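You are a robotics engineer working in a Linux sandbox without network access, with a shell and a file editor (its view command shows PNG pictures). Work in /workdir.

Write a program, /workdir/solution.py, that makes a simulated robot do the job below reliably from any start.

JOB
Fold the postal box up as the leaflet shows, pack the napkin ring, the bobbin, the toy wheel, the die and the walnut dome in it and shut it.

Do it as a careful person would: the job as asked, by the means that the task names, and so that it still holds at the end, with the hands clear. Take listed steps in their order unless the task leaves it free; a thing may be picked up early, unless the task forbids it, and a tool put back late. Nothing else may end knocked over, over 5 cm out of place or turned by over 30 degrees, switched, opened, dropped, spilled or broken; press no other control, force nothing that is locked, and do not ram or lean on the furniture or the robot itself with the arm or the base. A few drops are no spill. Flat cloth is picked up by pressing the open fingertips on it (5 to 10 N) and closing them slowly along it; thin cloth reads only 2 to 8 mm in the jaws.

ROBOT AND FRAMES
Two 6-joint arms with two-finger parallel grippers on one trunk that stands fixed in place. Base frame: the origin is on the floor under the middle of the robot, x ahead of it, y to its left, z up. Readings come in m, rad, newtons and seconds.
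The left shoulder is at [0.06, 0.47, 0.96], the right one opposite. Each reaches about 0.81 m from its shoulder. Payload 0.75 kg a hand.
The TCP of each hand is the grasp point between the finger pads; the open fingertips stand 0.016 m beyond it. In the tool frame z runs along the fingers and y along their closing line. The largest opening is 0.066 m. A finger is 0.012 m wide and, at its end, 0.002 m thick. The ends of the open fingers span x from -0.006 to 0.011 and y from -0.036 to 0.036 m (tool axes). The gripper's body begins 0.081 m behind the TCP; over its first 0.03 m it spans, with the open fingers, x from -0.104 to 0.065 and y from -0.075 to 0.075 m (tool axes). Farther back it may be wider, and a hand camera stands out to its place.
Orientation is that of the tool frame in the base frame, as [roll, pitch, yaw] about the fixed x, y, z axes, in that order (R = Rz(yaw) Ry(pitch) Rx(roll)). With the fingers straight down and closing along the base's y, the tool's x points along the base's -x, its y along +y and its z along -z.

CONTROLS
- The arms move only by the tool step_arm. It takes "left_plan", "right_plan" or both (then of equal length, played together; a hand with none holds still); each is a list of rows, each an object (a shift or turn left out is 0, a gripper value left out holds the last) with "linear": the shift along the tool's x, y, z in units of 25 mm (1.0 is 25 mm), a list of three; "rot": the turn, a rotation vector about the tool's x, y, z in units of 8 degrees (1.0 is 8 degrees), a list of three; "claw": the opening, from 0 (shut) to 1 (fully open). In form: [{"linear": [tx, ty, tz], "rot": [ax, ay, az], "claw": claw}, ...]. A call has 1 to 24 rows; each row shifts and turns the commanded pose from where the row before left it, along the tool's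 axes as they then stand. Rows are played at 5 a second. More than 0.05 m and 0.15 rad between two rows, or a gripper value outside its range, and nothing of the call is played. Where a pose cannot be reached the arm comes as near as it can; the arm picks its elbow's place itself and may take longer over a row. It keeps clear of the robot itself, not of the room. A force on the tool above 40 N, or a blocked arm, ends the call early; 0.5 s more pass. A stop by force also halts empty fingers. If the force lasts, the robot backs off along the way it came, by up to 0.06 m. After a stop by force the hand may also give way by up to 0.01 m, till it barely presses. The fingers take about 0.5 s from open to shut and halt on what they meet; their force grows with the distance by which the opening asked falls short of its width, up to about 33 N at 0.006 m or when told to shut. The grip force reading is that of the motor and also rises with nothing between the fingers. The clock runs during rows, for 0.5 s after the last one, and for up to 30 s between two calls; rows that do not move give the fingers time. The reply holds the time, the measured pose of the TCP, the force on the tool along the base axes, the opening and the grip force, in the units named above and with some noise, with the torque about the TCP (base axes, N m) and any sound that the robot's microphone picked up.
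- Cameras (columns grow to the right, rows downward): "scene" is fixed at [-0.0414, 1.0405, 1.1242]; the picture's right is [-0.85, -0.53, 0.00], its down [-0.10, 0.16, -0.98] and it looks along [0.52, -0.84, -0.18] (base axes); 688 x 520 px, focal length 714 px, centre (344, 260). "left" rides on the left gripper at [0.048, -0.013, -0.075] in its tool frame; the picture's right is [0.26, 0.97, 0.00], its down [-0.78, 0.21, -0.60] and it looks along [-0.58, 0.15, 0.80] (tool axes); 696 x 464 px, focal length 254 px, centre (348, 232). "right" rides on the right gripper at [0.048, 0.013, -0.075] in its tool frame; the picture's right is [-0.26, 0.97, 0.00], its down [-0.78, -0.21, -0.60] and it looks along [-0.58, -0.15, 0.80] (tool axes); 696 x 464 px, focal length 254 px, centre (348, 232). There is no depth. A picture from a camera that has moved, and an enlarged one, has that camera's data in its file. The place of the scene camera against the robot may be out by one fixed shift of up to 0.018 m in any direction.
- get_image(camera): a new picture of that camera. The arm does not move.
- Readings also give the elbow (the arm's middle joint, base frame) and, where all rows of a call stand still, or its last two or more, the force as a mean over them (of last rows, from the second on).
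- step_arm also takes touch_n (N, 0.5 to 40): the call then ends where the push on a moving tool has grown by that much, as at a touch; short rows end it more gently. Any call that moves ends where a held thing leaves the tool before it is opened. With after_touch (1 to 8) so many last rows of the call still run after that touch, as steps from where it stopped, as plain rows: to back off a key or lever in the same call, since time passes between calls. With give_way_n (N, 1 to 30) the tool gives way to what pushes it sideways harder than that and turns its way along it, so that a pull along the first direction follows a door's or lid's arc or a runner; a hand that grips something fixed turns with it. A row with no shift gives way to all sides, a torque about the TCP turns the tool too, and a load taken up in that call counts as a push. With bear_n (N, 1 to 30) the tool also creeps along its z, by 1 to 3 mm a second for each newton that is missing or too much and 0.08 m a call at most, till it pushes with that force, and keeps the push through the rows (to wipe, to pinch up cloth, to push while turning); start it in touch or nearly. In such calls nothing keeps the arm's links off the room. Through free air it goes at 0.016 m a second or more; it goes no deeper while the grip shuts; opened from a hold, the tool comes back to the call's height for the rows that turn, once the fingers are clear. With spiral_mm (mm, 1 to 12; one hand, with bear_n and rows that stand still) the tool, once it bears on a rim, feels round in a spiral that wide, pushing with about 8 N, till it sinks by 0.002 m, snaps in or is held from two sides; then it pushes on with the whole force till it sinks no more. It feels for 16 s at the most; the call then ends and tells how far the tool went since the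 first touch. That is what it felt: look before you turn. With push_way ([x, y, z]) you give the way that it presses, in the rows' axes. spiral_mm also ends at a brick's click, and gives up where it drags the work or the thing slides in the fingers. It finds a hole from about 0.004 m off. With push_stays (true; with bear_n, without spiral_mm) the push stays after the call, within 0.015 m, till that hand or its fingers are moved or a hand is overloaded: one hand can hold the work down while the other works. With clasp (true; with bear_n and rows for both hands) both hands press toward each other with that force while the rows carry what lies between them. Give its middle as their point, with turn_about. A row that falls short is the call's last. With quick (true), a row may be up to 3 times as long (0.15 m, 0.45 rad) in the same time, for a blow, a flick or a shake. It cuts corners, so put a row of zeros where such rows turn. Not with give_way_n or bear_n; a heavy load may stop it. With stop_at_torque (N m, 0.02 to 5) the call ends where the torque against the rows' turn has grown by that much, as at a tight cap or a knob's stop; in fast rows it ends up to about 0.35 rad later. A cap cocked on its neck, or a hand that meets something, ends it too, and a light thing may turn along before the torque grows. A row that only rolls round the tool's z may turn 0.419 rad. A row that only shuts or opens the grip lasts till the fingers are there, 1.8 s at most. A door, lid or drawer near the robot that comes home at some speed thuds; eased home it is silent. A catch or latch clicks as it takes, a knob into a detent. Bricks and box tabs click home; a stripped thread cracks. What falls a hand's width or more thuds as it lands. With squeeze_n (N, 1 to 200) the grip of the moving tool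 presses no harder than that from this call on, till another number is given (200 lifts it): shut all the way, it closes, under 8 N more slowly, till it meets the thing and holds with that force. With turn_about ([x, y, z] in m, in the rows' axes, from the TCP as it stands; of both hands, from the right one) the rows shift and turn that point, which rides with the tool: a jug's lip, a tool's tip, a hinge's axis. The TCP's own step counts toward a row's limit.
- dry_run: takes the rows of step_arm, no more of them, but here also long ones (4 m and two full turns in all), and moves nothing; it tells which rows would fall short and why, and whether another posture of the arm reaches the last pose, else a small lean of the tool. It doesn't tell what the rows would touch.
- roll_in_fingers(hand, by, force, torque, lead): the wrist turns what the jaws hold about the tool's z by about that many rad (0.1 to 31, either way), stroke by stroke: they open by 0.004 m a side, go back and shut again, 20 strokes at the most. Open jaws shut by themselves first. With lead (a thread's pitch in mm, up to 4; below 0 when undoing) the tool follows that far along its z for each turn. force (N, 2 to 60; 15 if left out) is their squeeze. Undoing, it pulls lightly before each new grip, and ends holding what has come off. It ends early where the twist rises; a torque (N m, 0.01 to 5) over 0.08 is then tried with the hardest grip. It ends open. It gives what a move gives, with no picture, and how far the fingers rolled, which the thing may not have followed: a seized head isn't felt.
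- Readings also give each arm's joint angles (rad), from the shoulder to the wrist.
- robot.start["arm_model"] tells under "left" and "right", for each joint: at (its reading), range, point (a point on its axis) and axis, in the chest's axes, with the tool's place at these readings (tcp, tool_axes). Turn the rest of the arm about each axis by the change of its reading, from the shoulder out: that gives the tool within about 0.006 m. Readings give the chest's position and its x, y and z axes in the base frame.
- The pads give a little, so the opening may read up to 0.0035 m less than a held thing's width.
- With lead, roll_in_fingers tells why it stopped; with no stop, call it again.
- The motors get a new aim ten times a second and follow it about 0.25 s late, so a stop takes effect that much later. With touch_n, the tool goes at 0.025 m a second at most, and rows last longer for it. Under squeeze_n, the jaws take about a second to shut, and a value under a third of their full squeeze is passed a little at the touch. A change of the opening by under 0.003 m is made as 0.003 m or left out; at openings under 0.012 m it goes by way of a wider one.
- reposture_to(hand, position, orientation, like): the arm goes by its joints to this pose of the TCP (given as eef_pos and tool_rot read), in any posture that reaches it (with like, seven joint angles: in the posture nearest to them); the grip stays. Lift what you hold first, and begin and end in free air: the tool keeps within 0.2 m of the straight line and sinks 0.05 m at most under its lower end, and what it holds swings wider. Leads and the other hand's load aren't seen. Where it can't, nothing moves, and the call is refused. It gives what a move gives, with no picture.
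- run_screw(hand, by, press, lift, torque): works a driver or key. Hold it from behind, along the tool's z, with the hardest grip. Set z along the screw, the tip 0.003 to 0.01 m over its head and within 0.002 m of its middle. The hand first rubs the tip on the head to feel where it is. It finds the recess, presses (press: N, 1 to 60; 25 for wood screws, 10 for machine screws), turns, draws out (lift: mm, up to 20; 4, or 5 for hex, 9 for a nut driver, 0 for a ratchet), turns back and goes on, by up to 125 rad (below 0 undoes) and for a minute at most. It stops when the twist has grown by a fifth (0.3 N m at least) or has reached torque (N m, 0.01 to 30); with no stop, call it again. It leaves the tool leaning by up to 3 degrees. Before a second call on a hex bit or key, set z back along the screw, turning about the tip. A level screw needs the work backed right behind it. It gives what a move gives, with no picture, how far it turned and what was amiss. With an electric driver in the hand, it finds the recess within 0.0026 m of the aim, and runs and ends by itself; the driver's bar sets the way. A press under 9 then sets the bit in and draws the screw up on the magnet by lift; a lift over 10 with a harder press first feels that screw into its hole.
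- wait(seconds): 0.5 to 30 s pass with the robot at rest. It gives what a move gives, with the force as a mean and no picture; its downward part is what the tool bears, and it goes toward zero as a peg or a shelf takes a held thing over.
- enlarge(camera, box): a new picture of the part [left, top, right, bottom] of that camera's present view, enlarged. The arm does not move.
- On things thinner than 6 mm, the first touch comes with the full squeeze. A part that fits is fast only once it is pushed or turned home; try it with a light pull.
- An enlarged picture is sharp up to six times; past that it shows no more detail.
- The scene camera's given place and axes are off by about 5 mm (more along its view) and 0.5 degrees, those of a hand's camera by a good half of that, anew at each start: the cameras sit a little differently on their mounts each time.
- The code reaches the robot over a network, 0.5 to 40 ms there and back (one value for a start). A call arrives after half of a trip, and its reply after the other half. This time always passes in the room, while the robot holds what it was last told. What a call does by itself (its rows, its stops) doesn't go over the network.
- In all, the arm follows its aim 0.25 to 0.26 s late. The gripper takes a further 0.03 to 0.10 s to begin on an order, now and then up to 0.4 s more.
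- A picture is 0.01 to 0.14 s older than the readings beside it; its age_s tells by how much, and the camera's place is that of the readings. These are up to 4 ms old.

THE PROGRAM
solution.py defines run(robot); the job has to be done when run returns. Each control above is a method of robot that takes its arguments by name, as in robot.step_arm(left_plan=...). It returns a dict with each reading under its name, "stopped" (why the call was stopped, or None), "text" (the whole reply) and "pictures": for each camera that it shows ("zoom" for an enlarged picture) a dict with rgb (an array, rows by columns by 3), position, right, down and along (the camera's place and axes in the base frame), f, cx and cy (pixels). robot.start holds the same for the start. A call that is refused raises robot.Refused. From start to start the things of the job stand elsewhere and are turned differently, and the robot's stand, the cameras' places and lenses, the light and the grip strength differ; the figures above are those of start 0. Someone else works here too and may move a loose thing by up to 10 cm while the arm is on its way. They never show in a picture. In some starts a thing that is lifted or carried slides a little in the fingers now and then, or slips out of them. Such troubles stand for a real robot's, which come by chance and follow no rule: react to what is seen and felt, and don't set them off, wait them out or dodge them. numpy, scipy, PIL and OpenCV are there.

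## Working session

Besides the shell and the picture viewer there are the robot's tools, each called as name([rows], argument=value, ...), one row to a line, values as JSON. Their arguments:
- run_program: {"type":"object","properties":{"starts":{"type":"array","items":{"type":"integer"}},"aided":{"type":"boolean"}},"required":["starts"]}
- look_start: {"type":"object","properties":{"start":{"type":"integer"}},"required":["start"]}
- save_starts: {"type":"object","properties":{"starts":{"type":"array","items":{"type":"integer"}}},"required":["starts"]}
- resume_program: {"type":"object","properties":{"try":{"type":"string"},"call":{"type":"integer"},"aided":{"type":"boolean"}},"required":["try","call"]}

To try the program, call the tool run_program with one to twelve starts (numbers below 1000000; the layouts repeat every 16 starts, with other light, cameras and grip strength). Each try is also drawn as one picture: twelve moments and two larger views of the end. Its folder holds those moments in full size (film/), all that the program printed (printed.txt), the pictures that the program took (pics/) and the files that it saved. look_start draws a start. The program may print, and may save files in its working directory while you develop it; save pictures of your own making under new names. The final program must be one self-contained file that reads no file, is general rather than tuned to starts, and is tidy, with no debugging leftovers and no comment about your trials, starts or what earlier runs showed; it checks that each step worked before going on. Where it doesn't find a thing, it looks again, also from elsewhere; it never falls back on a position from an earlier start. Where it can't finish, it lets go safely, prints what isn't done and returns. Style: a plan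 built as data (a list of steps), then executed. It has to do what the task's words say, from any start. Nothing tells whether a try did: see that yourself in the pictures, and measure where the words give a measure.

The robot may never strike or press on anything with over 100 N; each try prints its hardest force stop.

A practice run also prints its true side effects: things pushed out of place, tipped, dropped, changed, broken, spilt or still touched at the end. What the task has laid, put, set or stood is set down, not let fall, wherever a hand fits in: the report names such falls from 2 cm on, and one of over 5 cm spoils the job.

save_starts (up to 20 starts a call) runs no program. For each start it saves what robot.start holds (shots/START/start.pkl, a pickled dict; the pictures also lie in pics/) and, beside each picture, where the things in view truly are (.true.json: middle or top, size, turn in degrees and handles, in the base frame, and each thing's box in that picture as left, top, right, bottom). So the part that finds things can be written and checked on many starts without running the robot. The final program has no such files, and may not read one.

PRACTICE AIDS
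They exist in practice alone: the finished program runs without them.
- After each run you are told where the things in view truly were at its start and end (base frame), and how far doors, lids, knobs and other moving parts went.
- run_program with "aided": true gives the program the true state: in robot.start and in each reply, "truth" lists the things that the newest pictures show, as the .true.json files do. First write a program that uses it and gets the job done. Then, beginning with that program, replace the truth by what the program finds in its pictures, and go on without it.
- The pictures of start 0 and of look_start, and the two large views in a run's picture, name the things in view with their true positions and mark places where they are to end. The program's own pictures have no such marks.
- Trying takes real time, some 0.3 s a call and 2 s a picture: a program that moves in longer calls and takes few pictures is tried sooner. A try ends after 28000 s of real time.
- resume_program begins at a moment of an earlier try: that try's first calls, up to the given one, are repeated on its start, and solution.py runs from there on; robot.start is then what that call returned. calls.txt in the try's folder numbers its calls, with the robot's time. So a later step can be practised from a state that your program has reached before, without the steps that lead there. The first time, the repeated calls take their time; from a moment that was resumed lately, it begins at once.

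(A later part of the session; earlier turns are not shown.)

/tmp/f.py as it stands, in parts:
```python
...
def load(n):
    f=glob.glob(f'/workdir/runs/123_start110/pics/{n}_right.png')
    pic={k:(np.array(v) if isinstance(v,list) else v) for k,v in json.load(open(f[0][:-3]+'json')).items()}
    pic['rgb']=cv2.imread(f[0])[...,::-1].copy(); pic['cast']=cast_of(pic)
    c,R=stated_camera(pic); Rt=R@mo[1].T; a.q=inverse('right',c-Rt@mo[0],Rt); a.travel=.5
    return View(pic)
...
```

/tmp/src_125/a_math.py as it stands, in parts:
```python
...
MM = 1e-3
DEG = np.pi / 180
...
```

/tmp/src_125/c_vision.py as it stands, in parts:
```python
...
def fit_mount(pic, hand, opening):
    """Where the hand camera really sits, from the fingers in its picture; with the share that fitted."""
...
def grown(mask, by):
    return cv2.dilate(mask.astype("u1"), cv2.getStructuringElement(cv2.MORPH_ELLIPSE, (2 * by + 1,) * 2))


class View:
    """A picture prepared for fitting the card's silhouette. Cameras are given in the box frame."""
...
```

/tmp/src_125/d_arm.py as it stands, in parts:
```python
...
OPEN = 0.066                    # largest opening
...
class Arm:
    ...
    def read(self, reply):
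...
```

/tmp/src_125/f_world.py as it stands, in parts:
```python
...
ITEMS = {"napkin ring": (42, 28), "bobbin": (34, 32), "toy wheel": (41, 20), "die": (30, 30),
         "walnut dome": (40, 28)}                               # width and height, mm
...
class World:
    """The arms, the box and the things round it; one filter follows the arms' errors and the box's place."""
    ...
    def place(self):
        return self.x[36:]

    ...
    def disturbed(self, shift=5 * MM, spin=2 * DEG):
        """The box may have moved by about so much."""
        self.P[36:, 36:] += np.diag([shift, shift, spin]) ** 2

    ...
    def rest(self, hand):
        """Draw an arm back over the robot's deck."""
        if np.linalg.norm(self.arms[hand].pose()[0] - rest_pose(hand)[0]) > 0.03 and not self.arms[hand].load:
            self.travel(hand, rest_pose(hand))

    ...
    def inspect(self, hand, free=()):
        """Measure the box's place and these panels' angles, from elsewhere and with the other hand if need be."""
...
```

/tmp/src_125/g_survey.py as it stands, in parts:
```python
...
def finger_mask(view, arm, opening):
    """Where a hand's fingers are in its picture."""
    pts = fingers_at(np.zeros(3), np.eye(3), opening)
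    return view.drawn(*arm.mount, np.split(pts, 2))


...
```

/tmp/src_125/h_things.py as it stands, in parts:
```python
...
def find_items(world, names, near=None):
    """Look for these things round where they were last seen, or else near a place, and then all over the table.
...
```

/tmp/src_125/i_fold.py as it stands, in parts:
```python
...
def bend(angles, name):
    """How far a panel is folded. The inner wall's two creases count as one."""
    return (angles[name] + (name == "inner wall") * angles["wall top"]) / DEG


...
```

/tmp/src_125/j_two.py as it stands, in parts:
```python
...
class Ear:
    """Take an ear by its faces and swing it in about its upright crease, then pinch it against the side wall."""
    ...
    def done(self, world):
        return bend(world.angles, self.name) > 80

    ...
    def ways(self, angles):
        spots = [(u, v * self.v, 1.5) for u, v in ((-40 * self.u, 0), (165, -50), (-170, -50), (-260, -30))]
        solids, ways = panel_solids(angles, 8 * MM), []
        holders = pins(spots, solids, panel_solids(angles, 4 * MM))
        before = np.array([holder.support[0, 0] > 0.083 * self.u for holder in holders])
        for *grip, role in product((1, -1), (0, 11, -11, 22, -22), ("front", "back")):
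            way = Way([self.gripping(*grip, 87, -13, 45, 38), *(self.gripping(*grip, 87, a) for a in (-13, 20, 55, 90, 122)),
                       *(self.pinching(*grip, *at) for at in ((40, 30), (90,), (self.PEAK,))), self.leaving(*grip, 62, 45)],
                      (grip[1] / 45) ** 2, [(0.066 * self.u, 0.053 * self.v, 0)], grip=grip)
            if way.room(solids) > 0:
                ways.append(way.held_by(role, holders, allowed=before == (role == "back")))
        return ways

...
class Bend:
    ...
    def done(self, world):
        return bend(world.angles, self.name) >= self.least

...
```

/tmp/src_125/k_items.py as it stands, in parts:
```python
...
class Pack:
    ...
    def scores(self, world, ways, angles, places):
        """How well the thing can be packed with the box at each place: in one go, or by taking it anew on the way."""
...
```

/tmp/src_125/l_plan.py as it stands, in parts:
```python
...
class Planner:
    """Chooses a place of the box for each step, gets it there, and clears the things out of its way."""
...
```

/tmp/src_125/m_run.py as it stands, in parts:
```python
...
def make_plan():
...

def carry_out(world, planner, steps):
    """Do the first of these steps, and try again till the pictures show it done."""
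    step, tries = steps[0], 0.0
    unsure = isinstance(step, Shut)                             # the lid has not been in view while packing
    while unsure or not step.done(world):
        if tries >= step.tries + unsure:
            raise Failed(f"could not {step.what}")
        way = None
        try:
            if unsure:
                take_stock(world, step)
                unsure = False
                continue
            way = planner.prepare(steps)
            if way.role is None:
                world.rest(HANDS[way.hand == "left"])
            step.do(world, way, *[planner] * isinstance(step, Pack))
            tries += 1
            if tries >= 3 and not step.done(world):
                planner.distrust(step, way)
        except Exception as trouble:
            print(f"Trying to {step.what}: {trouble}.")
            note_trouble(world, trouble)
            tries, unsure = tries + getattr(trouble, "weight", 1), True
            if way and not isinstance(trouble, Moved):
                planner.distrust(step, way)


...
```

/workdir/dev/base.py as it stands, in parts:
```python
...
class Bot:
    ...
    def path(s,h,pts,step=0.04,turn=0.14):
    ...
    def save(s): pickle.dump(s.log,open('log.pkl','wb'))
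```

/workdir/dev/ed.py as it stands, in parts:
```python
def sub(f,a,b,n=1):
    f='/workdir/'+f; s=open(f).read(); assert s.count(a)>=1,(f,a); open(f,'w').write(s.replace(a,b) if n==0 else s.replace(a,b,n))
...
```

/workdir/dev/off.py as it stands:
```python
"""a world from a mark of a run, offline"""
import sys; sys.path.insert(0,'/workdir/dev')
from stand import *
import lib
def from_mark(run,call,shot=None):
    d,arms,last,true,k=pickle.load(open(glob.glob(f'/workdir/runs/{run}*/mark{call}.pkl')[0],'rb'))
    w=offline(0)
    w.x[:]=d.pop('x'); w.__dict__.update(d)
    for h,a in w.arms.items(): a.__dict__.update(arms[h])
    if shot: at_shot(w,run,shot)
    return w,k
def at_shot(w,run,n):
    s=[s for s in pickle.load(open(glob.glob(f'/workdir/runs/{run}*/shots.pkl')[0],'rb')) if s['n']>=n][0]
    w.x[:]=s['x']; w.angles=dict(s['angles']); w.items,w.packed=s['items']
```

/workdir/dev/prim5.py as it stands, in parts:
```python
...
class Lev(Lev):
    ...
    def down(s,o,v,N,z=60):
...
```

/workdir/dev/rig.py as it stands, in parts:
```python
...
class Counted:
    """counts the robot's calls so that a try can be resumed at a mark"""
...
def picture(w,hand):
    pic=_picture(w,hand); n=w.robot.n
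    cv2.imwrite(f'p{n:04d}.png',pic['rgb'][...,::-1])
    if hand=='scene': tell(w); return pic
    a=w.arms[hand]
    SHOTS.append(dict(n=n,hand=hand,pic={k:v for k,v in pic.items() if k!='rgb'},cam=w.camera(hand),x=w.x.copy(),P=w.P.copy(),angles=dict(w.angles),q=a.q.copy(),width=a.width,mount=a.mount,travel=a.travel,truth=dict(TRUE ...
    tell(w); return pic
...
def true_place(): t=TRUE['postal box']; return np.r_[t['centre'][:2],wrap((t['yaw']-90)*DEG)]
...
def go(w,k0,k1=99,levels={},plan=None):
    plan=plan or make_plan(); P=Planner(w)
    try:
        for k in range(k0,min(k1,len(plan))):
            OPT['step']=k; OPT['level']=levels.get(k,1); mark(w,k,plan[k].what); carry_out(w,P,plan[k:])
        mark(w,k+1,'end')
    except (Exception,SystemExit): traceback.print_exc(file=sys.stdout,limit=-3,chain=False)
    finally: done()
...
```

View /tmp/m120.png

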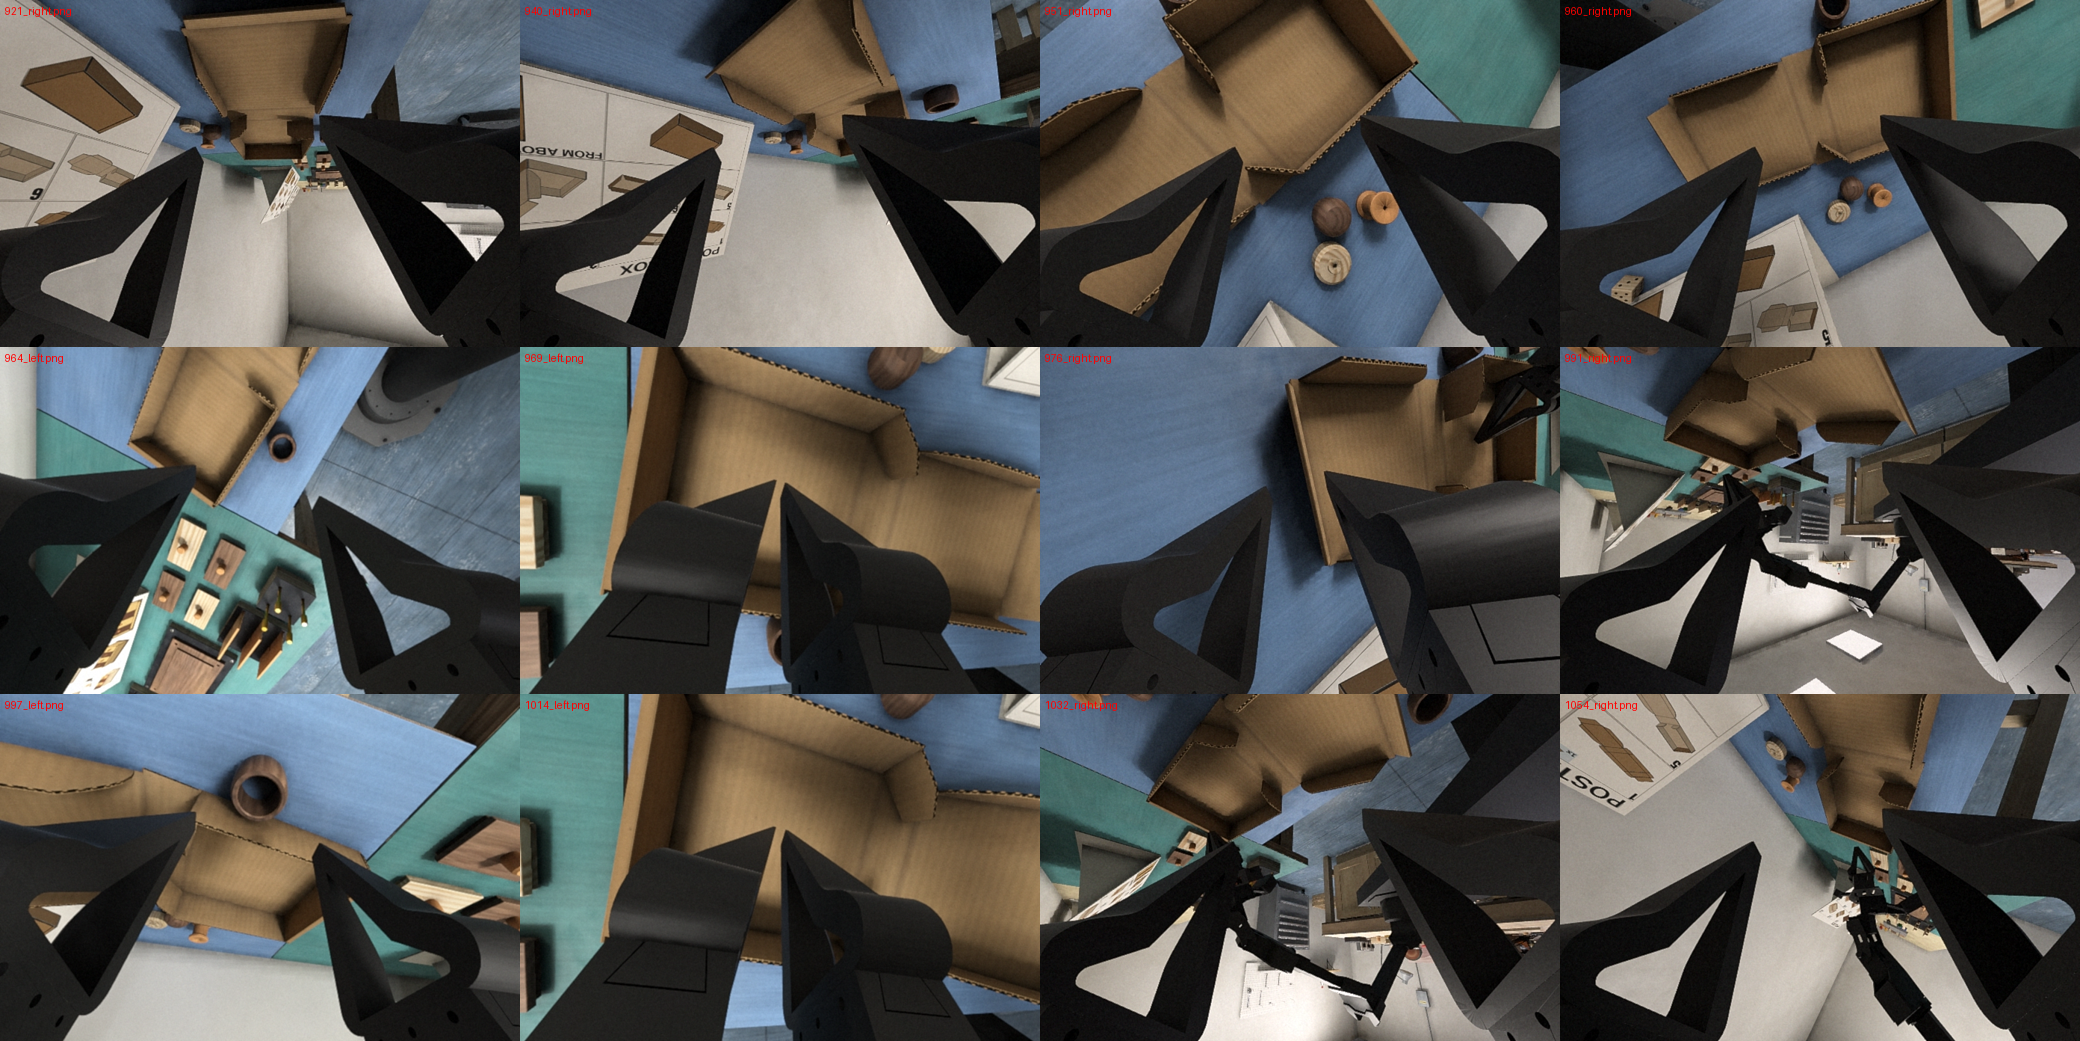

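View /workdir/runs/125_start128/film.png

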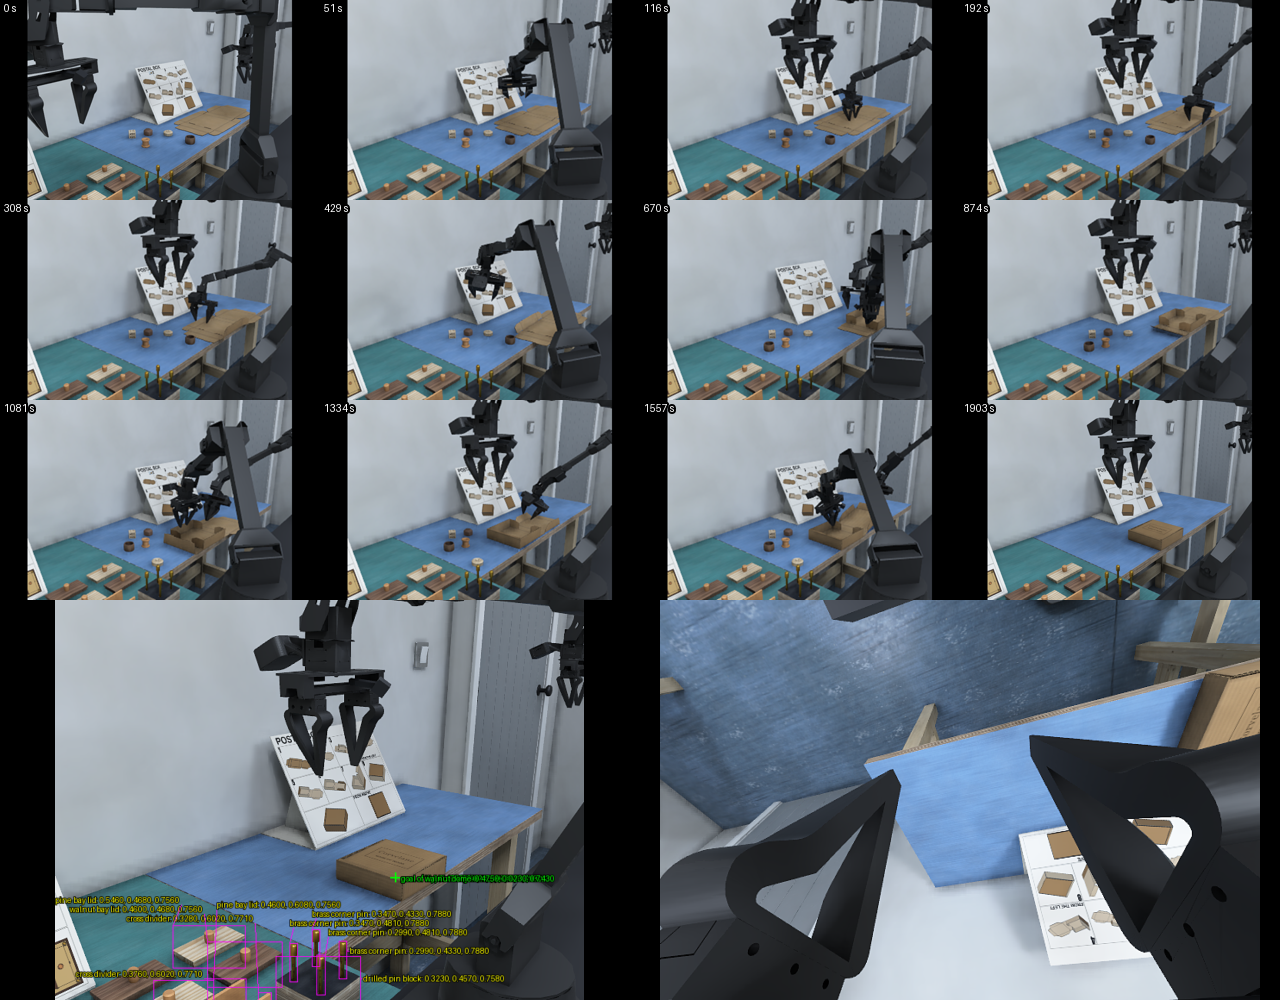

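```bash
cd /workdir; python - <<'E'
from PIL import Image, ImageDraw
import glob,os
fs=sorted(glob.glob('runs/125_start120/pics/*.png'),key=lambda f:int(os.path.basename(f).split('_')[0]))
num=lambda f:int(os.path.basename(f).split('_')[0])
pick=[f for f in fs if 400<num(f)<900]
print(len(pick))
pick=pick[::2][:36]
m=Image.new('RGB',(348*6,232*6))
for i,f in enumerate(pick):
    im=Image.open(f).convert('RGB').resize((348,232)); ImageDraw.Draw(im).text((5,5),os.path.basename(f),fill='red'); m.paste(im,((i%6)*348,(i//6)*232))
m.save('/tmp/m120.png')
E
```

```text
61
```

View /tmp/m120.png

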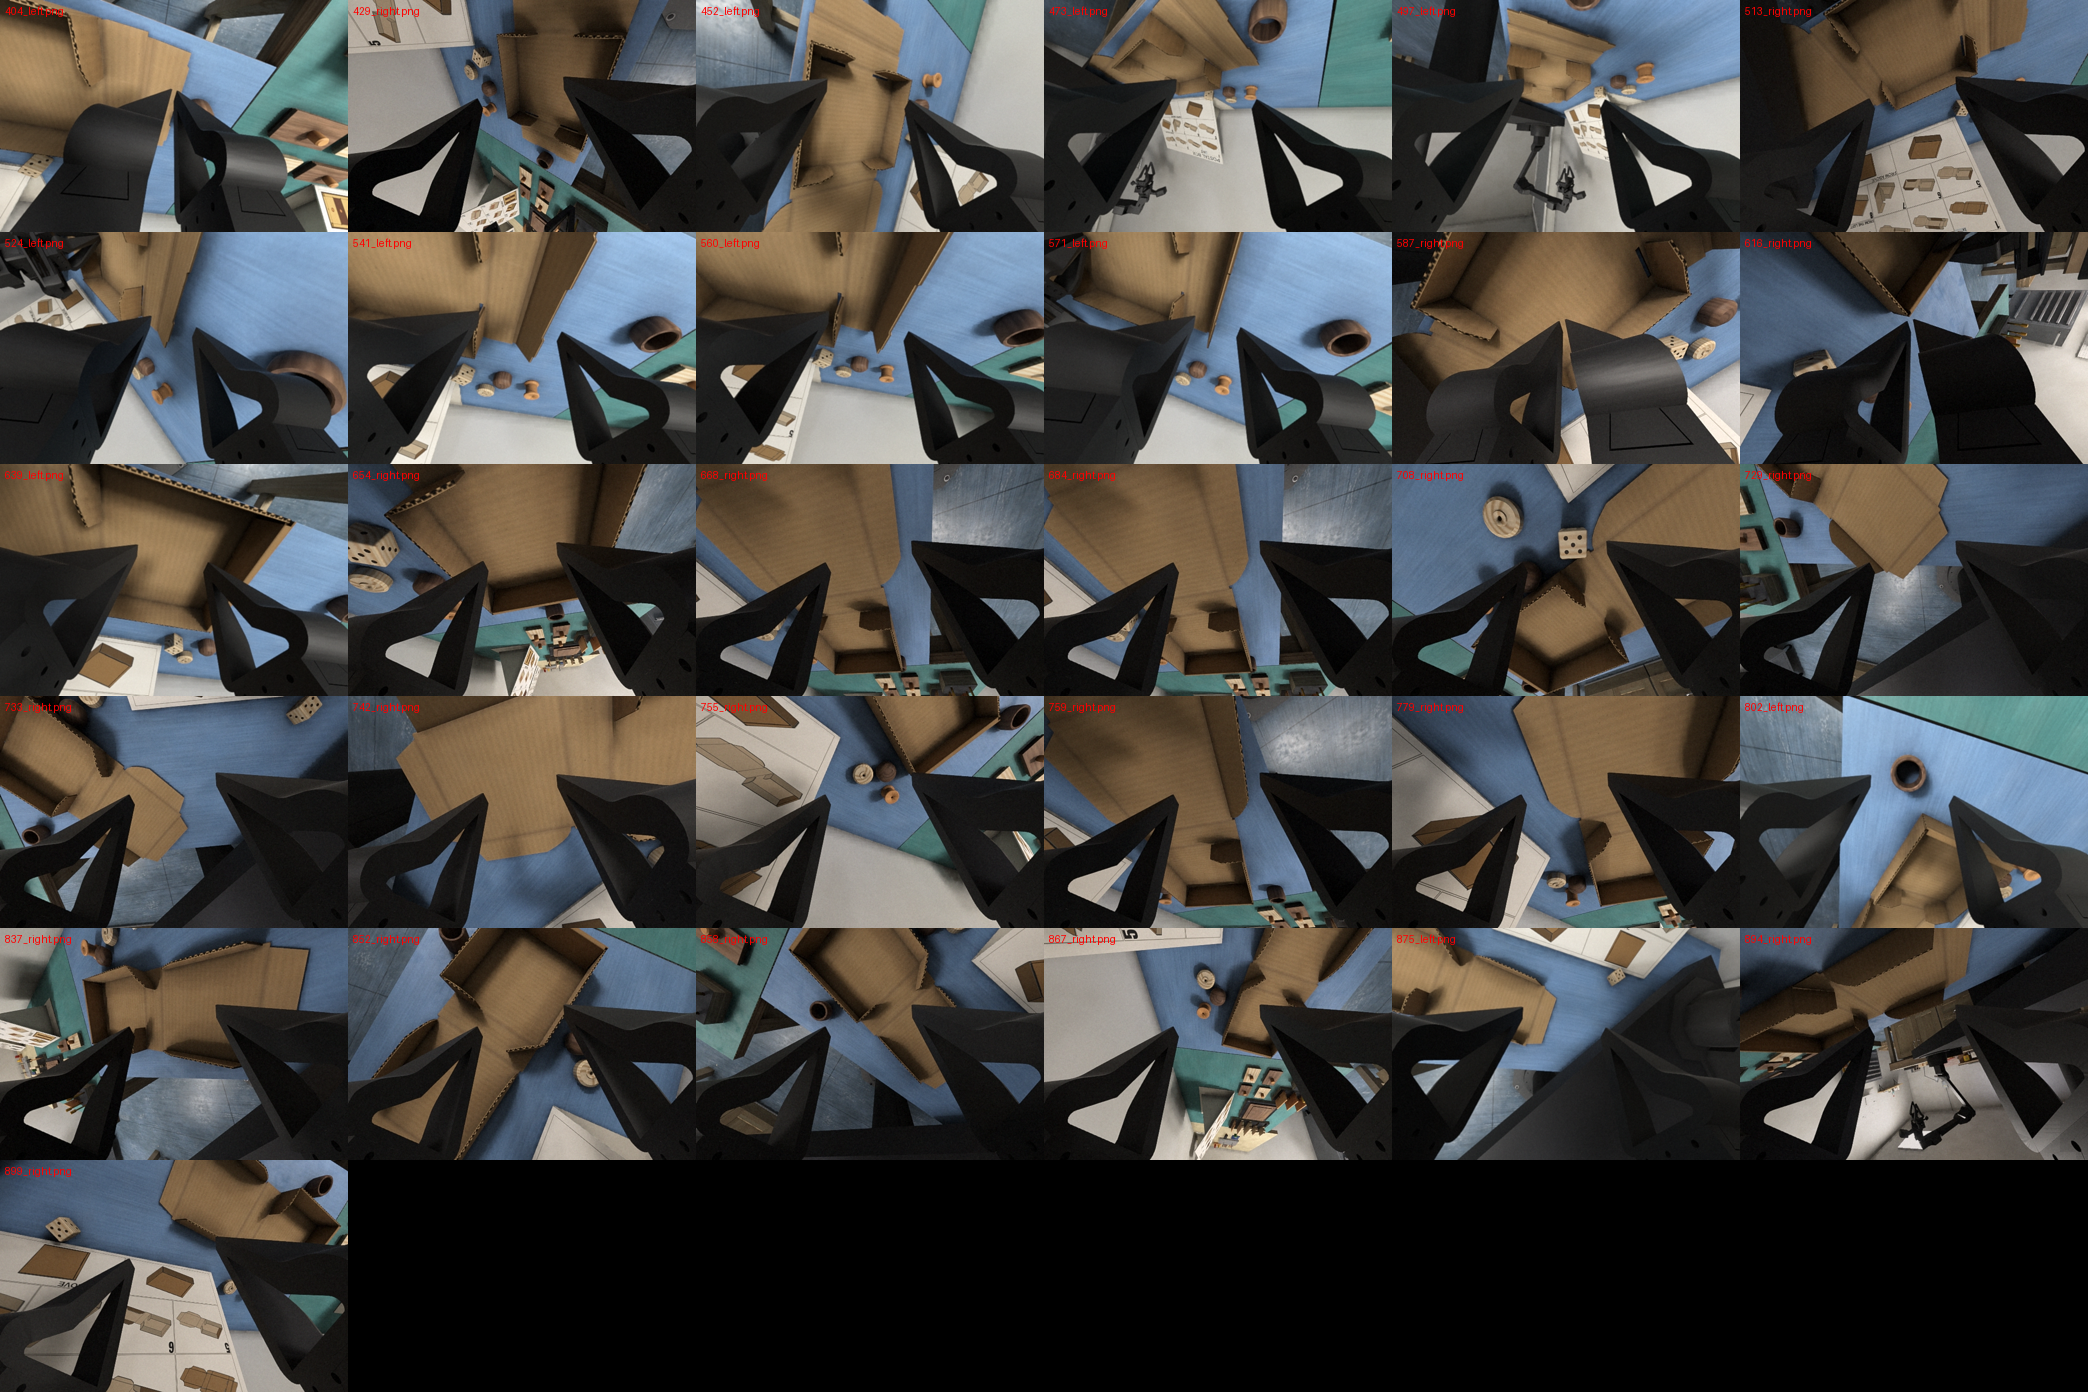

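```bash
cd /workdir; python - <<'E'
import sys; sys.path.insert(0,'dev')
from ed import *
sub('src/m_run.py','''            if tries >= 3 and not step.done(world):
''','''            if isinstance(step, Lift) and not step.done(world):
                for ear in stray_ears(world, way.hand):
                    carry_out(world, planner, [ear, *steps])
            if tries >= 3 and not step.done(world):
''')
sub('src/m_run.py','''def carry_out(world, planner, steps):''','''def stray_ears(world, hand):
    """The back ears that have come out again, so that they hold the back wall down."""
    ears = [Ear(f"{side} back ear") for side in ("right", "left")]
    for ear in ears:
        world.inspect(hand, [ear.name])
    return [ear for ear in ears if bend(world.angles, ear.name) < 75]


def carry_out(world, planner, steps):''')
E
ls -d runs/1[12]*_start{8,24,40,56,72,88,104} 2>/dev/null; grep -H "\[21\]" runs/1[12]*_start{8,24,40,56,72,88}/out.txt 2>/dev/null; ls runs/125_start120/pics | head -8; sed -n 1,58p src/j_two.py; sed -n 150,165p src/j_two.py; grep -n "def survey" -A32 src/g_survey.py
```

```text
runs/110_start24
runs/111_start24
runs/112_start24
runs/113_start24
runs/115_start40
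runs/116_start56
runs/119_start72
runs/121_start88
runs/122_start104
runs/115_start40/out.txt:MARK 792 1491s 1048s  [21] lift the lid
runs/116_start56/out.txt:MARK 745 1364s 1043s  [21] lift the lid
runs/119_start72/out.txt:MARK 763 1468s 1160s  [21] lift the lid
runs/121_start88/out.txt:MARK 716 1372s 1142s  [21] lift the lid
000_left.json
000_left.png
000_right.json
000_right.png
000_scene.json
000_scene.png
005_scene.json
005_scene.png


# ---------------------------------------------------------------- steps for two hands
# The card springs back harder than the box is heavy, so one hand pins the box while the other works.

def pins(spots, solids, for_fingers, sides=range(0, 360, 30), slant=0):
    """Ways to pin the box with shut fingertips at one of these points (mm), leaning to and coming from one of these sides."""
    ways = []
    for spot, lean, side, yaw in product(spots, (0, 12, 22, 32, 41), sides, range(0, 360, 90)):
        if lean or side < sides[0] + 70:
            at = np.array(spot) * MM + UP * 4.8 * MM * sin(lean)
            pose = tool_at(at, leaning(lean * DEG, level(side * DEG)), level((side + yaw) * DEG), 0, 4 * MM)
            first = pose[0] - 0.06 * leaning(slant * DEG, level(side * DEG)), *pose[1:]
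            way = Way([first, pose], (lean / 60) ** 2, [at * [1, 1, 0]])
            if way.room(solids, for_fingers) > 0:
                ways.append(way)
    return ways


def take_places(world, way, pose, force):
    """Bring the working hand to its first pose and pin the box with the other."""
    holder = way.holders[0]
    above = world.to_base(holder.pose(0))
    if world.crowded(way.hand, pose) and world.crowded(holder.hand, above):
        world.rest(holder.hand)
    elif world.crowded(way.hand, pose):
        world.travel(holder.hand, above)
    world.travel(way.hand, pose)
    pin(world, holder, force)


def pin(world, way, force):
    arm = world.arms[way.hand]
    world.travel(arm.hand, world.to_base(way.pose(0)))
    world.look(arm.hand)
    pose = world.to_base(way.pose(1))
    arm.move([raised(pose, 10 * MM)], step=12 * MM, free=True)
    arm.settle(*raised(pose, 7 * MM)[:2], tries=1)
    arm.move([pose], step=4 * MM, rest=0)
    arm.bear(pose, force)
    arm.eased = 0
    note(world, arm, "pin")
    if arm.force[2] < 0.5 * force or arm.pose()[0][2] < pose[0][2] - 8 * MM:
        raise Failed("the box is not pinned")


def unpin(world, way):
    """Lift the pinning hand and draw it away from the other."""
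    arm = world.arms[way.hand]
    p, R = arm.pose(arm.goal)
    away = unit(unit((p - arm.other.pose()[0]) * [1, 1, 0]) + 0.5 * unit((shoulder(arm.hand) - p) * [1, 1, 0]))
    back = box_frame(world.place)[1] @ (way.p[0] - way.p[1])
    for far in (1, 0.5, 0):
        poses = [(p + step, R) for step in (UP * 0.012, back + away * 0.02 * far, back + UP * 0.015 + away * 0.07 * far)]
        ps = np.array([at for at, _ in poses])
        if joint_margin(arm.joints_for(ps, R)) > 0 and distance(placed(BODY, ps[1:], R), world.fixed).min() > 0.018:
            break
    arm.move(poses, step=20 * MM)
            if np.linalg.norm(arm.pose(arm.goal)[0] - arm.pose()[0]) > 16 * MM:
                raise Failed("the ear does not go round")
        arm.move([world.to_base(self.leaving(*grip, 62))], step=4 * MM)
        arm.move([world.to_base(self.leaving(*grip, 62, 45))], step=10 * MM)


FRONT = ["front wall", "wall top", "inner wall"]


def front_profile(front, top, inner):
    """Where the front wall, the wall's top and the inner wall end, outwards and upwards from the front crease."""
    slopes = np.cumsum([front, top, inner])
    return np.cumsum(np.c_[cos(slopes), sin(slopes)] * [[43], [7], [40]], 0)


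def wedging(jaws, tilt, opening, edge):
```

```bash
cd /workdir; cat > /tmp/h.py <<'E'
import sys; sys.path.insert(0,'/workdir/dev')
from off import *
import lib
run,call=sys.argv[1],int(sys.argv[2])
w,k=from_mark(run,call); P=Planner(w); plan=make_plan()[k:]
for side in ('left','right'):
  for lid in (0,20):
    a={**w.angles,'lid':lid*DEG,f'{side} back ear':53*DEG}; e=Ear(f'{side} back ear'); t=time.time()
    ways,score,choice=P.scores(e,a,P.places); here=P.scores(e,a,w.place[None],.5)[1]
    hs={tuple((h.support[0,:2]/MM).round()) for way in ways for hl,suit,_ in way.helpers for h in [hl[i] for i in suit]}
    print(run,side,lid,len(ways),round(score.max(),2),(score>.15).sum(),here.round(2),hs,round(time.time()-t,1))
E
python /tmp/h.py 121_start88 716 & python /tmp/h.py 121_start94 $(grep -h "\[21\]" runs/121_start94/out.txt | cut -d' ' -f2) & wait; grep -n "survey" -A30 src/h_things.py | tail -45
```

```text
121_start88 left 0 20 1.25 455 [-1.] {(np.float64(-170.0), np.float64(50.0)), (np.float64(-260.0), np.float64(30.0)), (np.float64(40.0), np.float64(0.0)), (np.float64(165.0), np.float64(50.0))} 3.9
121_start88 left 20 18 1.25 60 [-1.] {(np.float64(40.0), np.float64(0.0)), (np.float64(165.0), np.float64(50.0))} 1.0
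121_start88 right 0 20 1.31 388 [1.31] {(np.float64(-170.0), np.float64(-50.0)), (np.float64(165.0), np.float64(-50.0)), (np.float64(40.0), np.float64(0.0)), (np.float64(-260.0), np.float64(-30.0))} 3.5
121_start88 right 20 18 1.25 58 [-1.] {(np.float64(40.0), np.float64(0.0)), (np.float64(165.0), np.float64(-50.0))} 0.9
121_start94 left 0 20 1.03 80 [-1.] {(np.float64(-170.0), np.float64(50.0)), (np.float64(-260.0), np.float64(30.0)), (np.float64(40.0), np.float64(0.0)), (np.float64(165.0), np.float64(50.0))} 4.8
121_start94 left 20 18 1.03 79 [-1.] {(np.float64(40.0), np.float64(0.0)), (np.float64(165.0), np.float64(50.0))} 1.9
121_start94 right 0 20 1.31 697 [1.03] {(np.float64(-170.0), np.float64(-50.0)), (np.float64(165.0), np.float64(-50.0)), (np.float64(40.0), np.float64(0.0)), (np.float64(-260.0), np.float64(-30.0))} 4.0
121_start94 right 20 18 1.31 455 [1.03] {(np.float64(40.0), np.float64(0.0)), (np.float64(165.0), np.float64(-50.0))} 1.6
174:def survey(world):
175-    """Find everything, and with that the errors of both arms."""
176-    views, names = first_looks(world), list(ITEMS)
177-    for hand in (views[-1][0], world.arms[views[-1][0]].other.hand, None):
178-        world.items = {}
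179-        find_room(world, views)
180-        identify(world, names, [fits for by, q, view in views for fits in Search(world, by, view, names, q).sightings(names)])
181-        if hand:
182-            world.rest(world.arms[hand].other.hand)
183-            world.inspect(hand)
184-    find_items(world, names, world.to_base((X_ * 0.3, np.eye(3)))[0])
```

```bash
cd /workdir; python - <<'E'
import sys; sys.path.insert(0,'dev')
from ed import *
sub('src/j_two.py','''        spots = [(u, v * self.v, 1.5) for u, v in ((-40 * self.u, 0), (165, -50), (-170, -50), (-260, -30))]
''','''        spots = [(u, v * self.v, 1.5) for u, v in ((-40 * self.u, 0), (165, -50), (-170, -50), (-260, -30))
                 if u < 83 or bend(angles, "front wall") < 30]
''')
E
cat > solution.py <<'E'
import sys; sys.path.insert(0,'/workdir/dev')
from rig import *
def run(robot):
    sys.stdout=open('out.txt','w',buffering=1); OPT.update(t0=time.time(),maxfails=6)
    try:
        w=World(Counted(robot,946)); OPT['w']=w
        d,arms,last,true,k=pickle.load(open('/workdir/runs/121_start88/mark716.pkl','rb'))
        for key in ('table','fixed','close','angles'): setattr(w,key,d[key])
        pics={}
        for h in ('left','right','scene'):
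            f=f'/workdir/runs/125_start120/pics/000_{h}'
            pics[h]={k:(np.array(v) if isinstance(v,list) else v) for k,v in json.load(open(f+'.json')).items()}
            pics[h]['rgb']=cv2.imread(f+'.png')[...,::-1].copy()
        OPT['scenepic']=pics['scene']
        for h,a in w.arms.items():
            a.mount,g=fit_mount(pics[h],h,OPEN); a.view=View(pics[h]); a.view.hidden=grown(finger_mask(a.view,a,OPEN),12)
        w.picture('scene'); w.picture('left'); w.picture('right')
        print({k:(t['centre'],t.get('now')) for k,t in TRUE.items()})
        w.place[:]=true_place(); w.disturbed(.005,.02)
        known={'bobbin':(.653,-.115),'toy wheel':(.594,-.167),'die':(.277,-.393),'walnut dome':(.601,-.118),'napkin ring':(.358,.125)}
        w.items={n:np.r_[TRUE[n]['centre'][:2] if n in TRUE else known[n],179*DEG] for n in ITEMS}
        for _ in range(2):
            w.rest('left'); w.inspect('right',['lid flap']); w.rest('right'); w.inspect('left')
        w.rest('left'); find_items(w,list(ITEMS))
    except Exception: traceback.print_exc(file=sys.stdout); return
    go(w,21,23)
E
grep -n "fit_mount" src/*.py | head; grep -n "def first_looks" -A22 src/*.py | cut -c1-170
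```

```text
src/c_vision.py:54:def fit_mount(pic, hand, opening):
src/g_survey.py:85:        arm.mount, arm.view = fit_mount(pic, hand, arm.width)[0], View(pic)
src/g_survey.py:81:def first_looks(world):
src/g_survey.py-82-    """Find the blank and look the table over from high above, since nothing else is known yet."""
src/g_survey.py-83-    for hand, arm in world.arms.items():
src/g_survey.py-84-        pic = world.robot.start["pictures"][hand]
src/g_survey.py-85-        arm.mount, arm.view = fit_mount(pic, hand, arm.width)[0], View(pic)
src/g_survey.py-86-        arm.view.hidden = grown(finger_mask(arm.view, arm, OPEN), 12)
src/g_survey.py-87-        arm.swing([arm.q - [0, 0.25, 0, 0, 0, 0], arm.joints_for(*rest_pose(hand)[:2])])
src/g_survey.py-88-    world.place[:] = 0.4, 0, 0
src/g_survey.py-89-    world.search_scene(*world.robot.start["pictures"].values())
src/g_survey.py-90-    t, B = box_frame(world.place)
src/g_survey.py-91-    away = np.sign(B[0, 1])                                     # the side of the blank that is far from the robot
src/g_survey.py-92-    world.fixed = ROBOT + [block((-1, away * 0.2, 0), (1, away, 1), B, t), block((-1, -1, 0), (1, 1, 0.01), B, t)]
src/g_survey.py-93-    pts = np.array([(u, v * away, 0) for u in np.arange(-0.3, 0.6, 0.05) for v in np.arange(-0.2, 0.35, 0.05)])
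src/g_survey.py-94-    blank, views = (np.abs(pts[:, 1]) < 0.13) & (pts[:, 0] < 0.2), []
src/g_survey.py-95-    near, far = sorted(HANDS, key=lambda hand: np.linalg.norm(shoulder(hand) - t))
src/g_survey.py-96-    worth = 1 + 2.0 * blank + 2.0 * (np.hypot(pts[:, 0] - 0.2, pts[:, 1] - 0.2 * away) < 0.11)
src/g_survey.py-97-    for hand in (near, near, far, near, far):
src/g_survey.py-98-        if len(views) < 3:
src/g_survey.py-99-            world.rest(world.arms[hand].other.hand)
src/g_survey.py-100-            view, shows = overlook(world, hand, placed(pts, *box_frame(world.place)), worth + 0.7 * blank, 0.44, 1.05)
src/g_survey.py-101-            if view and world.match(hand, view, searches=SEARCHES[:2 if views else 3]):
src/g_survey.py-102-                views.append((hand, world.arms[hand].q, view))
src/g_survey.py-103-            worth = worth * (1 - 0.9 * shows)
```

resume_program(try="125_start120", call=946, aided=true)

```text
start 120: the program ran to its end; ended at 1829 s after 3 calls; force stops 2, the hardest at 43 N; side effects: none; picture: runs/126_start120/film.png
truly, at the start (base frame, m): postal box middle [0.265, -0.175, 0.741], turned 138.0 degrees; napkin ring middle [0.471, -0.032, 0.754], turned -155.0 degrees; postal box inside top [0.264, -0.176, 0.743], turned 138.0 degrees; bobbin middle [0.555, 0.063, 0.756], turned -162.0 degrees; toy wheel middle [0.509, -0.136, 0.75], turned -169.0 degrees; die middle [0.579, -0.002, 0.755], turned -113.0 degrees; walnut dome middle [0.568, -0.097, 0.754], turned -155.0 degrees; leaflet middle [0.44, -0.408, 0.873], turned -136.0 degrees; postal box right front ear middle [0.261, -0.024, 0.741], turned to -0.0 degrees (shut 90.0, open 0.0); postal box left side middle [0.342, -0.244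, 0.741], turned to 0.0 degrees (shut 90.0, open 0.0); postal box inner wall middle [0.369, -0.057, 0.741], turned to 0.0 degrees (shut 90.0, open 0.0); postal box wall top middle [0.353, -0.076, 0.741], turned to 0.0 degrees (shut 90.0, open 0.0); postal box left back ear middle [0.27, -0.324, 0.741], turned to 0.0 degrees (shut 90.0, open 0.0); postal box front wall middle [0.337, -0.094, 0.741], turned to -0.0 degrees (shut 90.0, open 0.0); postal box left front ear middle [0.415, -0.161, 0.741], turned to -0.0 degrees (shut 90.0, open 0.0); postal box right side middle [0.188, -0.107, 0.741], turned to 0.0 degrees (shut 90.0, open 0.0)
truly, at the end (base frame, m): postal box middle [0.579, 0.051, 0.742], turned 127.0 degrees; napkin ring middle [0.267, -0.095, 0.754], turned 177.0 degrees; postal box inside top [0.577, 0.05, 0.743], turned 127.0 degrees; bobbin middle [0.653, -0.115, 0.756], turned -179.0 degrees; toy wheel middle [0.594, -0.167, 0.75], turned -169.0 degrees; die middle [0.277, -0.393, 0.755], turned 179.0 degrees; walnut dome middle [0.601, -0.118, 0.754], turned 171.0 degrees; postal box lid flap middle [0.347, -0.122, 0.813], turned to 46.2 degrees (shut 90.0, open 0.0); postal box right lid wing middle [0.371, -0.011, 0.786], turned to 97.2 degrees (shut 90.0, open 0.0); postal box lid middle [0.413, -0.072, 0.769], turned to 20.0 degrees (shut 90.0, open 0.0); postal box left lid wing middle [0.46, -0.13, 0.786], turned to 101.9 degrees (shut 90.0, open 0.0); postal box back wall middle [0.492, -0.014, 0.741], turned to -0.0 degrees (shut 90.0, open 0.0); postal box right back ear middle [0.477, 0.047, 0.763], turned to 89.4 degrees (shut 90.0, open 0.0); postal box left back ear middle [0.537, -0.059, 0.763], turned to 49.4 degrees (shut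 90.0, open 0.0); leaflet middle [0.44, -0.408, 0.873], turned -136.0 degrees; postal box right side middle [0.53, 0.117, 0.763], turned to 88.8 degrees (shut 90.0, open 0.0)
truly, parts that move: postal box right front ear turns from 90 (shut) to 0 (open) degrees: -0 at the start, -40.5 to 170.4 on the way, 89.5 at the end; postal box left side turns from 90 (shut) to 0 (open) degrees: 0 at the start, 0 to 151.4 on the way, 88.6 at the end; postal box inner wall turns from 90 (shut) to 0 (open) degrees: 0 at the start, -1.4 to 121.9 on the way, 95 at the end; postal box wall top turns from 90 (shut) to 0 (open) degrees: 0 at the start, -0.4 to 85 on the way, 83.9 at the end; postal box left back ear turns from 90 (shut) to 0 (open) degrees: 0 at the start, -38.8 to 169.8 on the way, 49.4 at the end; postal box front wall turns from 90 (shut) to 0 (open) degrees: -0 at the start, -2.3 to 90.8 on the way, 89.3 at the end; postal box left front ear turns from 90 (shut) to 0 (open) degrees: -0 at the start, -38.3 to 170.5 on the way, 89.9 at the end; postal box right side turns from 90 (shut) to 0 (open) degrees: 0 at the start, 0 to 151.9 on the way, 88.8 at the end
```

```bash
cd /workdir; cut -c1-400 runs/126_start120/out.txt | tail -30; cp solution.py /tmp/resume120.py; cp /tmp/sol_125.py solution.py; diff -r src /tmp/src_125
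```

```text
   T 947 {lid flap: 46, right lid wing: 97, lid: 20, left lid wing: 102, right back ear: 89, left back ear: 49, right side: 89, box: (0.579, 0.051, 37.0, 0), napkin ring: (0.267, -0.095, 0.754, 0), bobbin: (0.653, -0.115, 0.756, 0), toy wheel: (0.594, -0.167, 0.75, 0), die: (0.277, -0.393, 0.755, 0), walnut dome: (0.601, -0.118, 0.754, 0)}
Traceback (most recent call last):
  File "solution.py", line 18, in run
    print({k:(t['centre'],t.get('now')) for k,t in TRUE.items()})
              ~^^^^^^^^^^
KeyError: 'centre'
diff -r src/j_two.py /tmp/src_125/j_two.py
99,100c99
<         spots = [(u, v * self.v, 1.5) for u, v in ((-40 * self.u, 0), (165, -50), (-170, -50), (-260, -30))
<                  if u < 83 or bend(angles, "front wall") < 30]
---
>         spots = [(u, v * self.v, 1.5) for u, v in ((-40 * self.u, 0), (165, -50), (-170, -50), (-260, -30))]
diff -r src/m_run.py /tmp/src_125/m_run.py
51,58d50
< def stray_ears(world, hand):
<     """The back ears that have come out again, so that they hold the back wall down."""
<     ears = [Ear(f"{side} back ear") for side in ("right", "left")]
<     for ear in ears:
<         world.inspect(hand, [ear.name])
<     return [ear for ear in ears if bend(world.angles, ear.name) < 75]
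< 
< 
77,79d68
<             if isinstance(step, Lift) and not step.done(world):
<                 for ear in stray_ears(world, way.hand):
<                     carry_out(world, planner, [ear, *steps])
```

```bash
cd /workdir; python - <<'E'
s=open('/tmp/resume120.py').read()
s=s.replace("        print({k:(t['centre'],t.get('now')) for k,t in TRUE.items()})\n","        w.angles={**w.angles,'lid':20*DEG,'lid flap':46*DEG,'right lid wing':97*DEG,'left lid wing':102*DEG}\n")
s=s.replace("go(w,21,23)","go(w,21,30)")
open('/tmp/resume120.py','w').write(s); open('solution.py','w').write(s)
E
```

```text
(no output)
```

resume_program(try="125_start120", call=946, aided=true)

```text
start 120: the program ran to its end; ended at 2570 s after 368 calls; force stops 0; side effects: none; picture: runs/127_start120/film.png
truly, at the start (base frame, m): postal box middle [0.265, -0.175, 0.741], turned 138.0 degrees; napkin ring middle [0.471, -0.032, 0.754], turned -155.0 degrees; postal box inside top [0.264, -0.176, 0.743], turned 138.0 degrees; bobbin middle [0.555, 0.063, 0.756], turned -162.0 degrees; toy wheel middle [0.509, -0.136, 0.75], turned -169.0 degrees; die middle [0.579, -0.002, 0.755], turned -113.0 degrees; walnut dome middle [0.568, -0.097, 0.754], turned -155.0 degrees; leaflet middle [0.44, -0.408, 0.873], turned -136.0 degrees; postal box right front ear middle [0.261, -0.024, 0.741], turned to -0.0 degrees (shut 90.0, open 0.0); postal box left side middle [0.342, -0.244, 0.741], turned to 0.0 degrees (shut 90.0, open 0.0); postal box inner wall middle [0.369, -0.057, 0.741], turned to 0.0 degrees (shut 90.0, open 0.0); postal box wall top middle [0.353, -0.076, 0.741], turned to 0.0 degrees (shut 90.0, open 0.0); postal box left back ear middle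 [0.27, -0.324, 0.741], turned to 0.0 degrees (shut 90.0, open 0.0); postal box front wall middle [0.337, -0.094, 0.741], turned to -0.0 degrees (shut 90.0, open 0.0); postal box left front ear middle [0.415, -0.161, 0.741], turned to -0.0 degrees (shut 90.0, open 0.0); postal box right side middle [0.188, -0.107, 0.741], turned to 0.0 degrees (shut 90.0, open 0.0)
truly, at the end (base frame, m): postal box middle [0.416, -0.026, 0.741], turned 153.0 degrees; napkin ring middle [0.427, -0.079, 0.757], turned 117.0 degrees; postal box inside top [0.416, -0.028, 0.743], turned 153.0 degrees; bobbin middle [0.41, -0.026, 0.759], turned 136.0 degrees; toy wheel middle [0.366, -0.045, 0.753], turned -124.0 degrees; die middle [0.457, -0.017, 0.758], turned -165.0 degrees; walnut dome middle [0.403, 0.014, 0.757], turned -99.0 degrees; postal box right lid wing middle [0.268, -0.15, 0.823], turned to 97.0 degrees (shut 90.0, open 0.0); postal box lid flap middle [0.303, -0.245, 0.882], turned to 44.0 degrees (shut 90.0, open 0.0); postal box right back ear middle [0.326, -0.075, 0.763], turned to 85.3 degrees (shut 90.0, open 0.0); postal box lid middle [0.33, -0.192, 0.809], turned to 29.1 degrees (shut 90.0, open 0.0); postal box right side middle [0.344, 0.012, 0.763], turned to 88.8 degrees (shut 90.0, open 0.0); postal box back wall middle [0.367, -0.122, 0.747], turned to 14.7 degrees (shut 90.0, open 0.0); postal box left lid wing middle [0.4, -0.218, 0.822], turned to 101.6 degrees (shut 90.0, open 0.0); postal box left back ear middle [0.429, -0.127, 0.763], turned to 88.7 degrees (shut 90.0, open 0.0); postal box right front ear middle [0.406, 0.073, 0.764], turned to 89.5 degrees (shut 90.0, open 0.0)
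truly, parts that move: postal box right front ear turns from 90 (shut) to 0 (open) degrees: -0 at the start, -0 to 89.5 on the way, 89.5 at the end; postal box left side turns from 90 (shut) to 0 (open) degrees: 0 at the start, 0 to 89 on the way, 88.9 at the end; postal box inner wall turns from 90 (shut) to 0 (open) degrees: 0 at the start, 0 to 97.5 on the way, 97.5 at the end; postal box wall top turns from 90 (shut) to 0 (open) degrees: 0 at the start, 0 to 83.9 on the way, 81.4 at the end; postal box left back ear turns from 90 (shut) to 0 (open) degrees: 0 at the start, 0 to 172 on the way, 88.7 at the end; postal box front wall turns from 90 (shut) to 0 (open) degrees: -0 at the start, -0 to 89.4 on the way, 89.4 at the end; postal box left front ear turns from 90 (shut) to 0 (open) degrees: -0 at the start, -0 to 89.9 on the way, 89.5 at the end; postal box right side turns from 90 (shut) to 0 (open) degrees: 0 at the start, 0 to 89.5 on the way, 88.8 at the end
```

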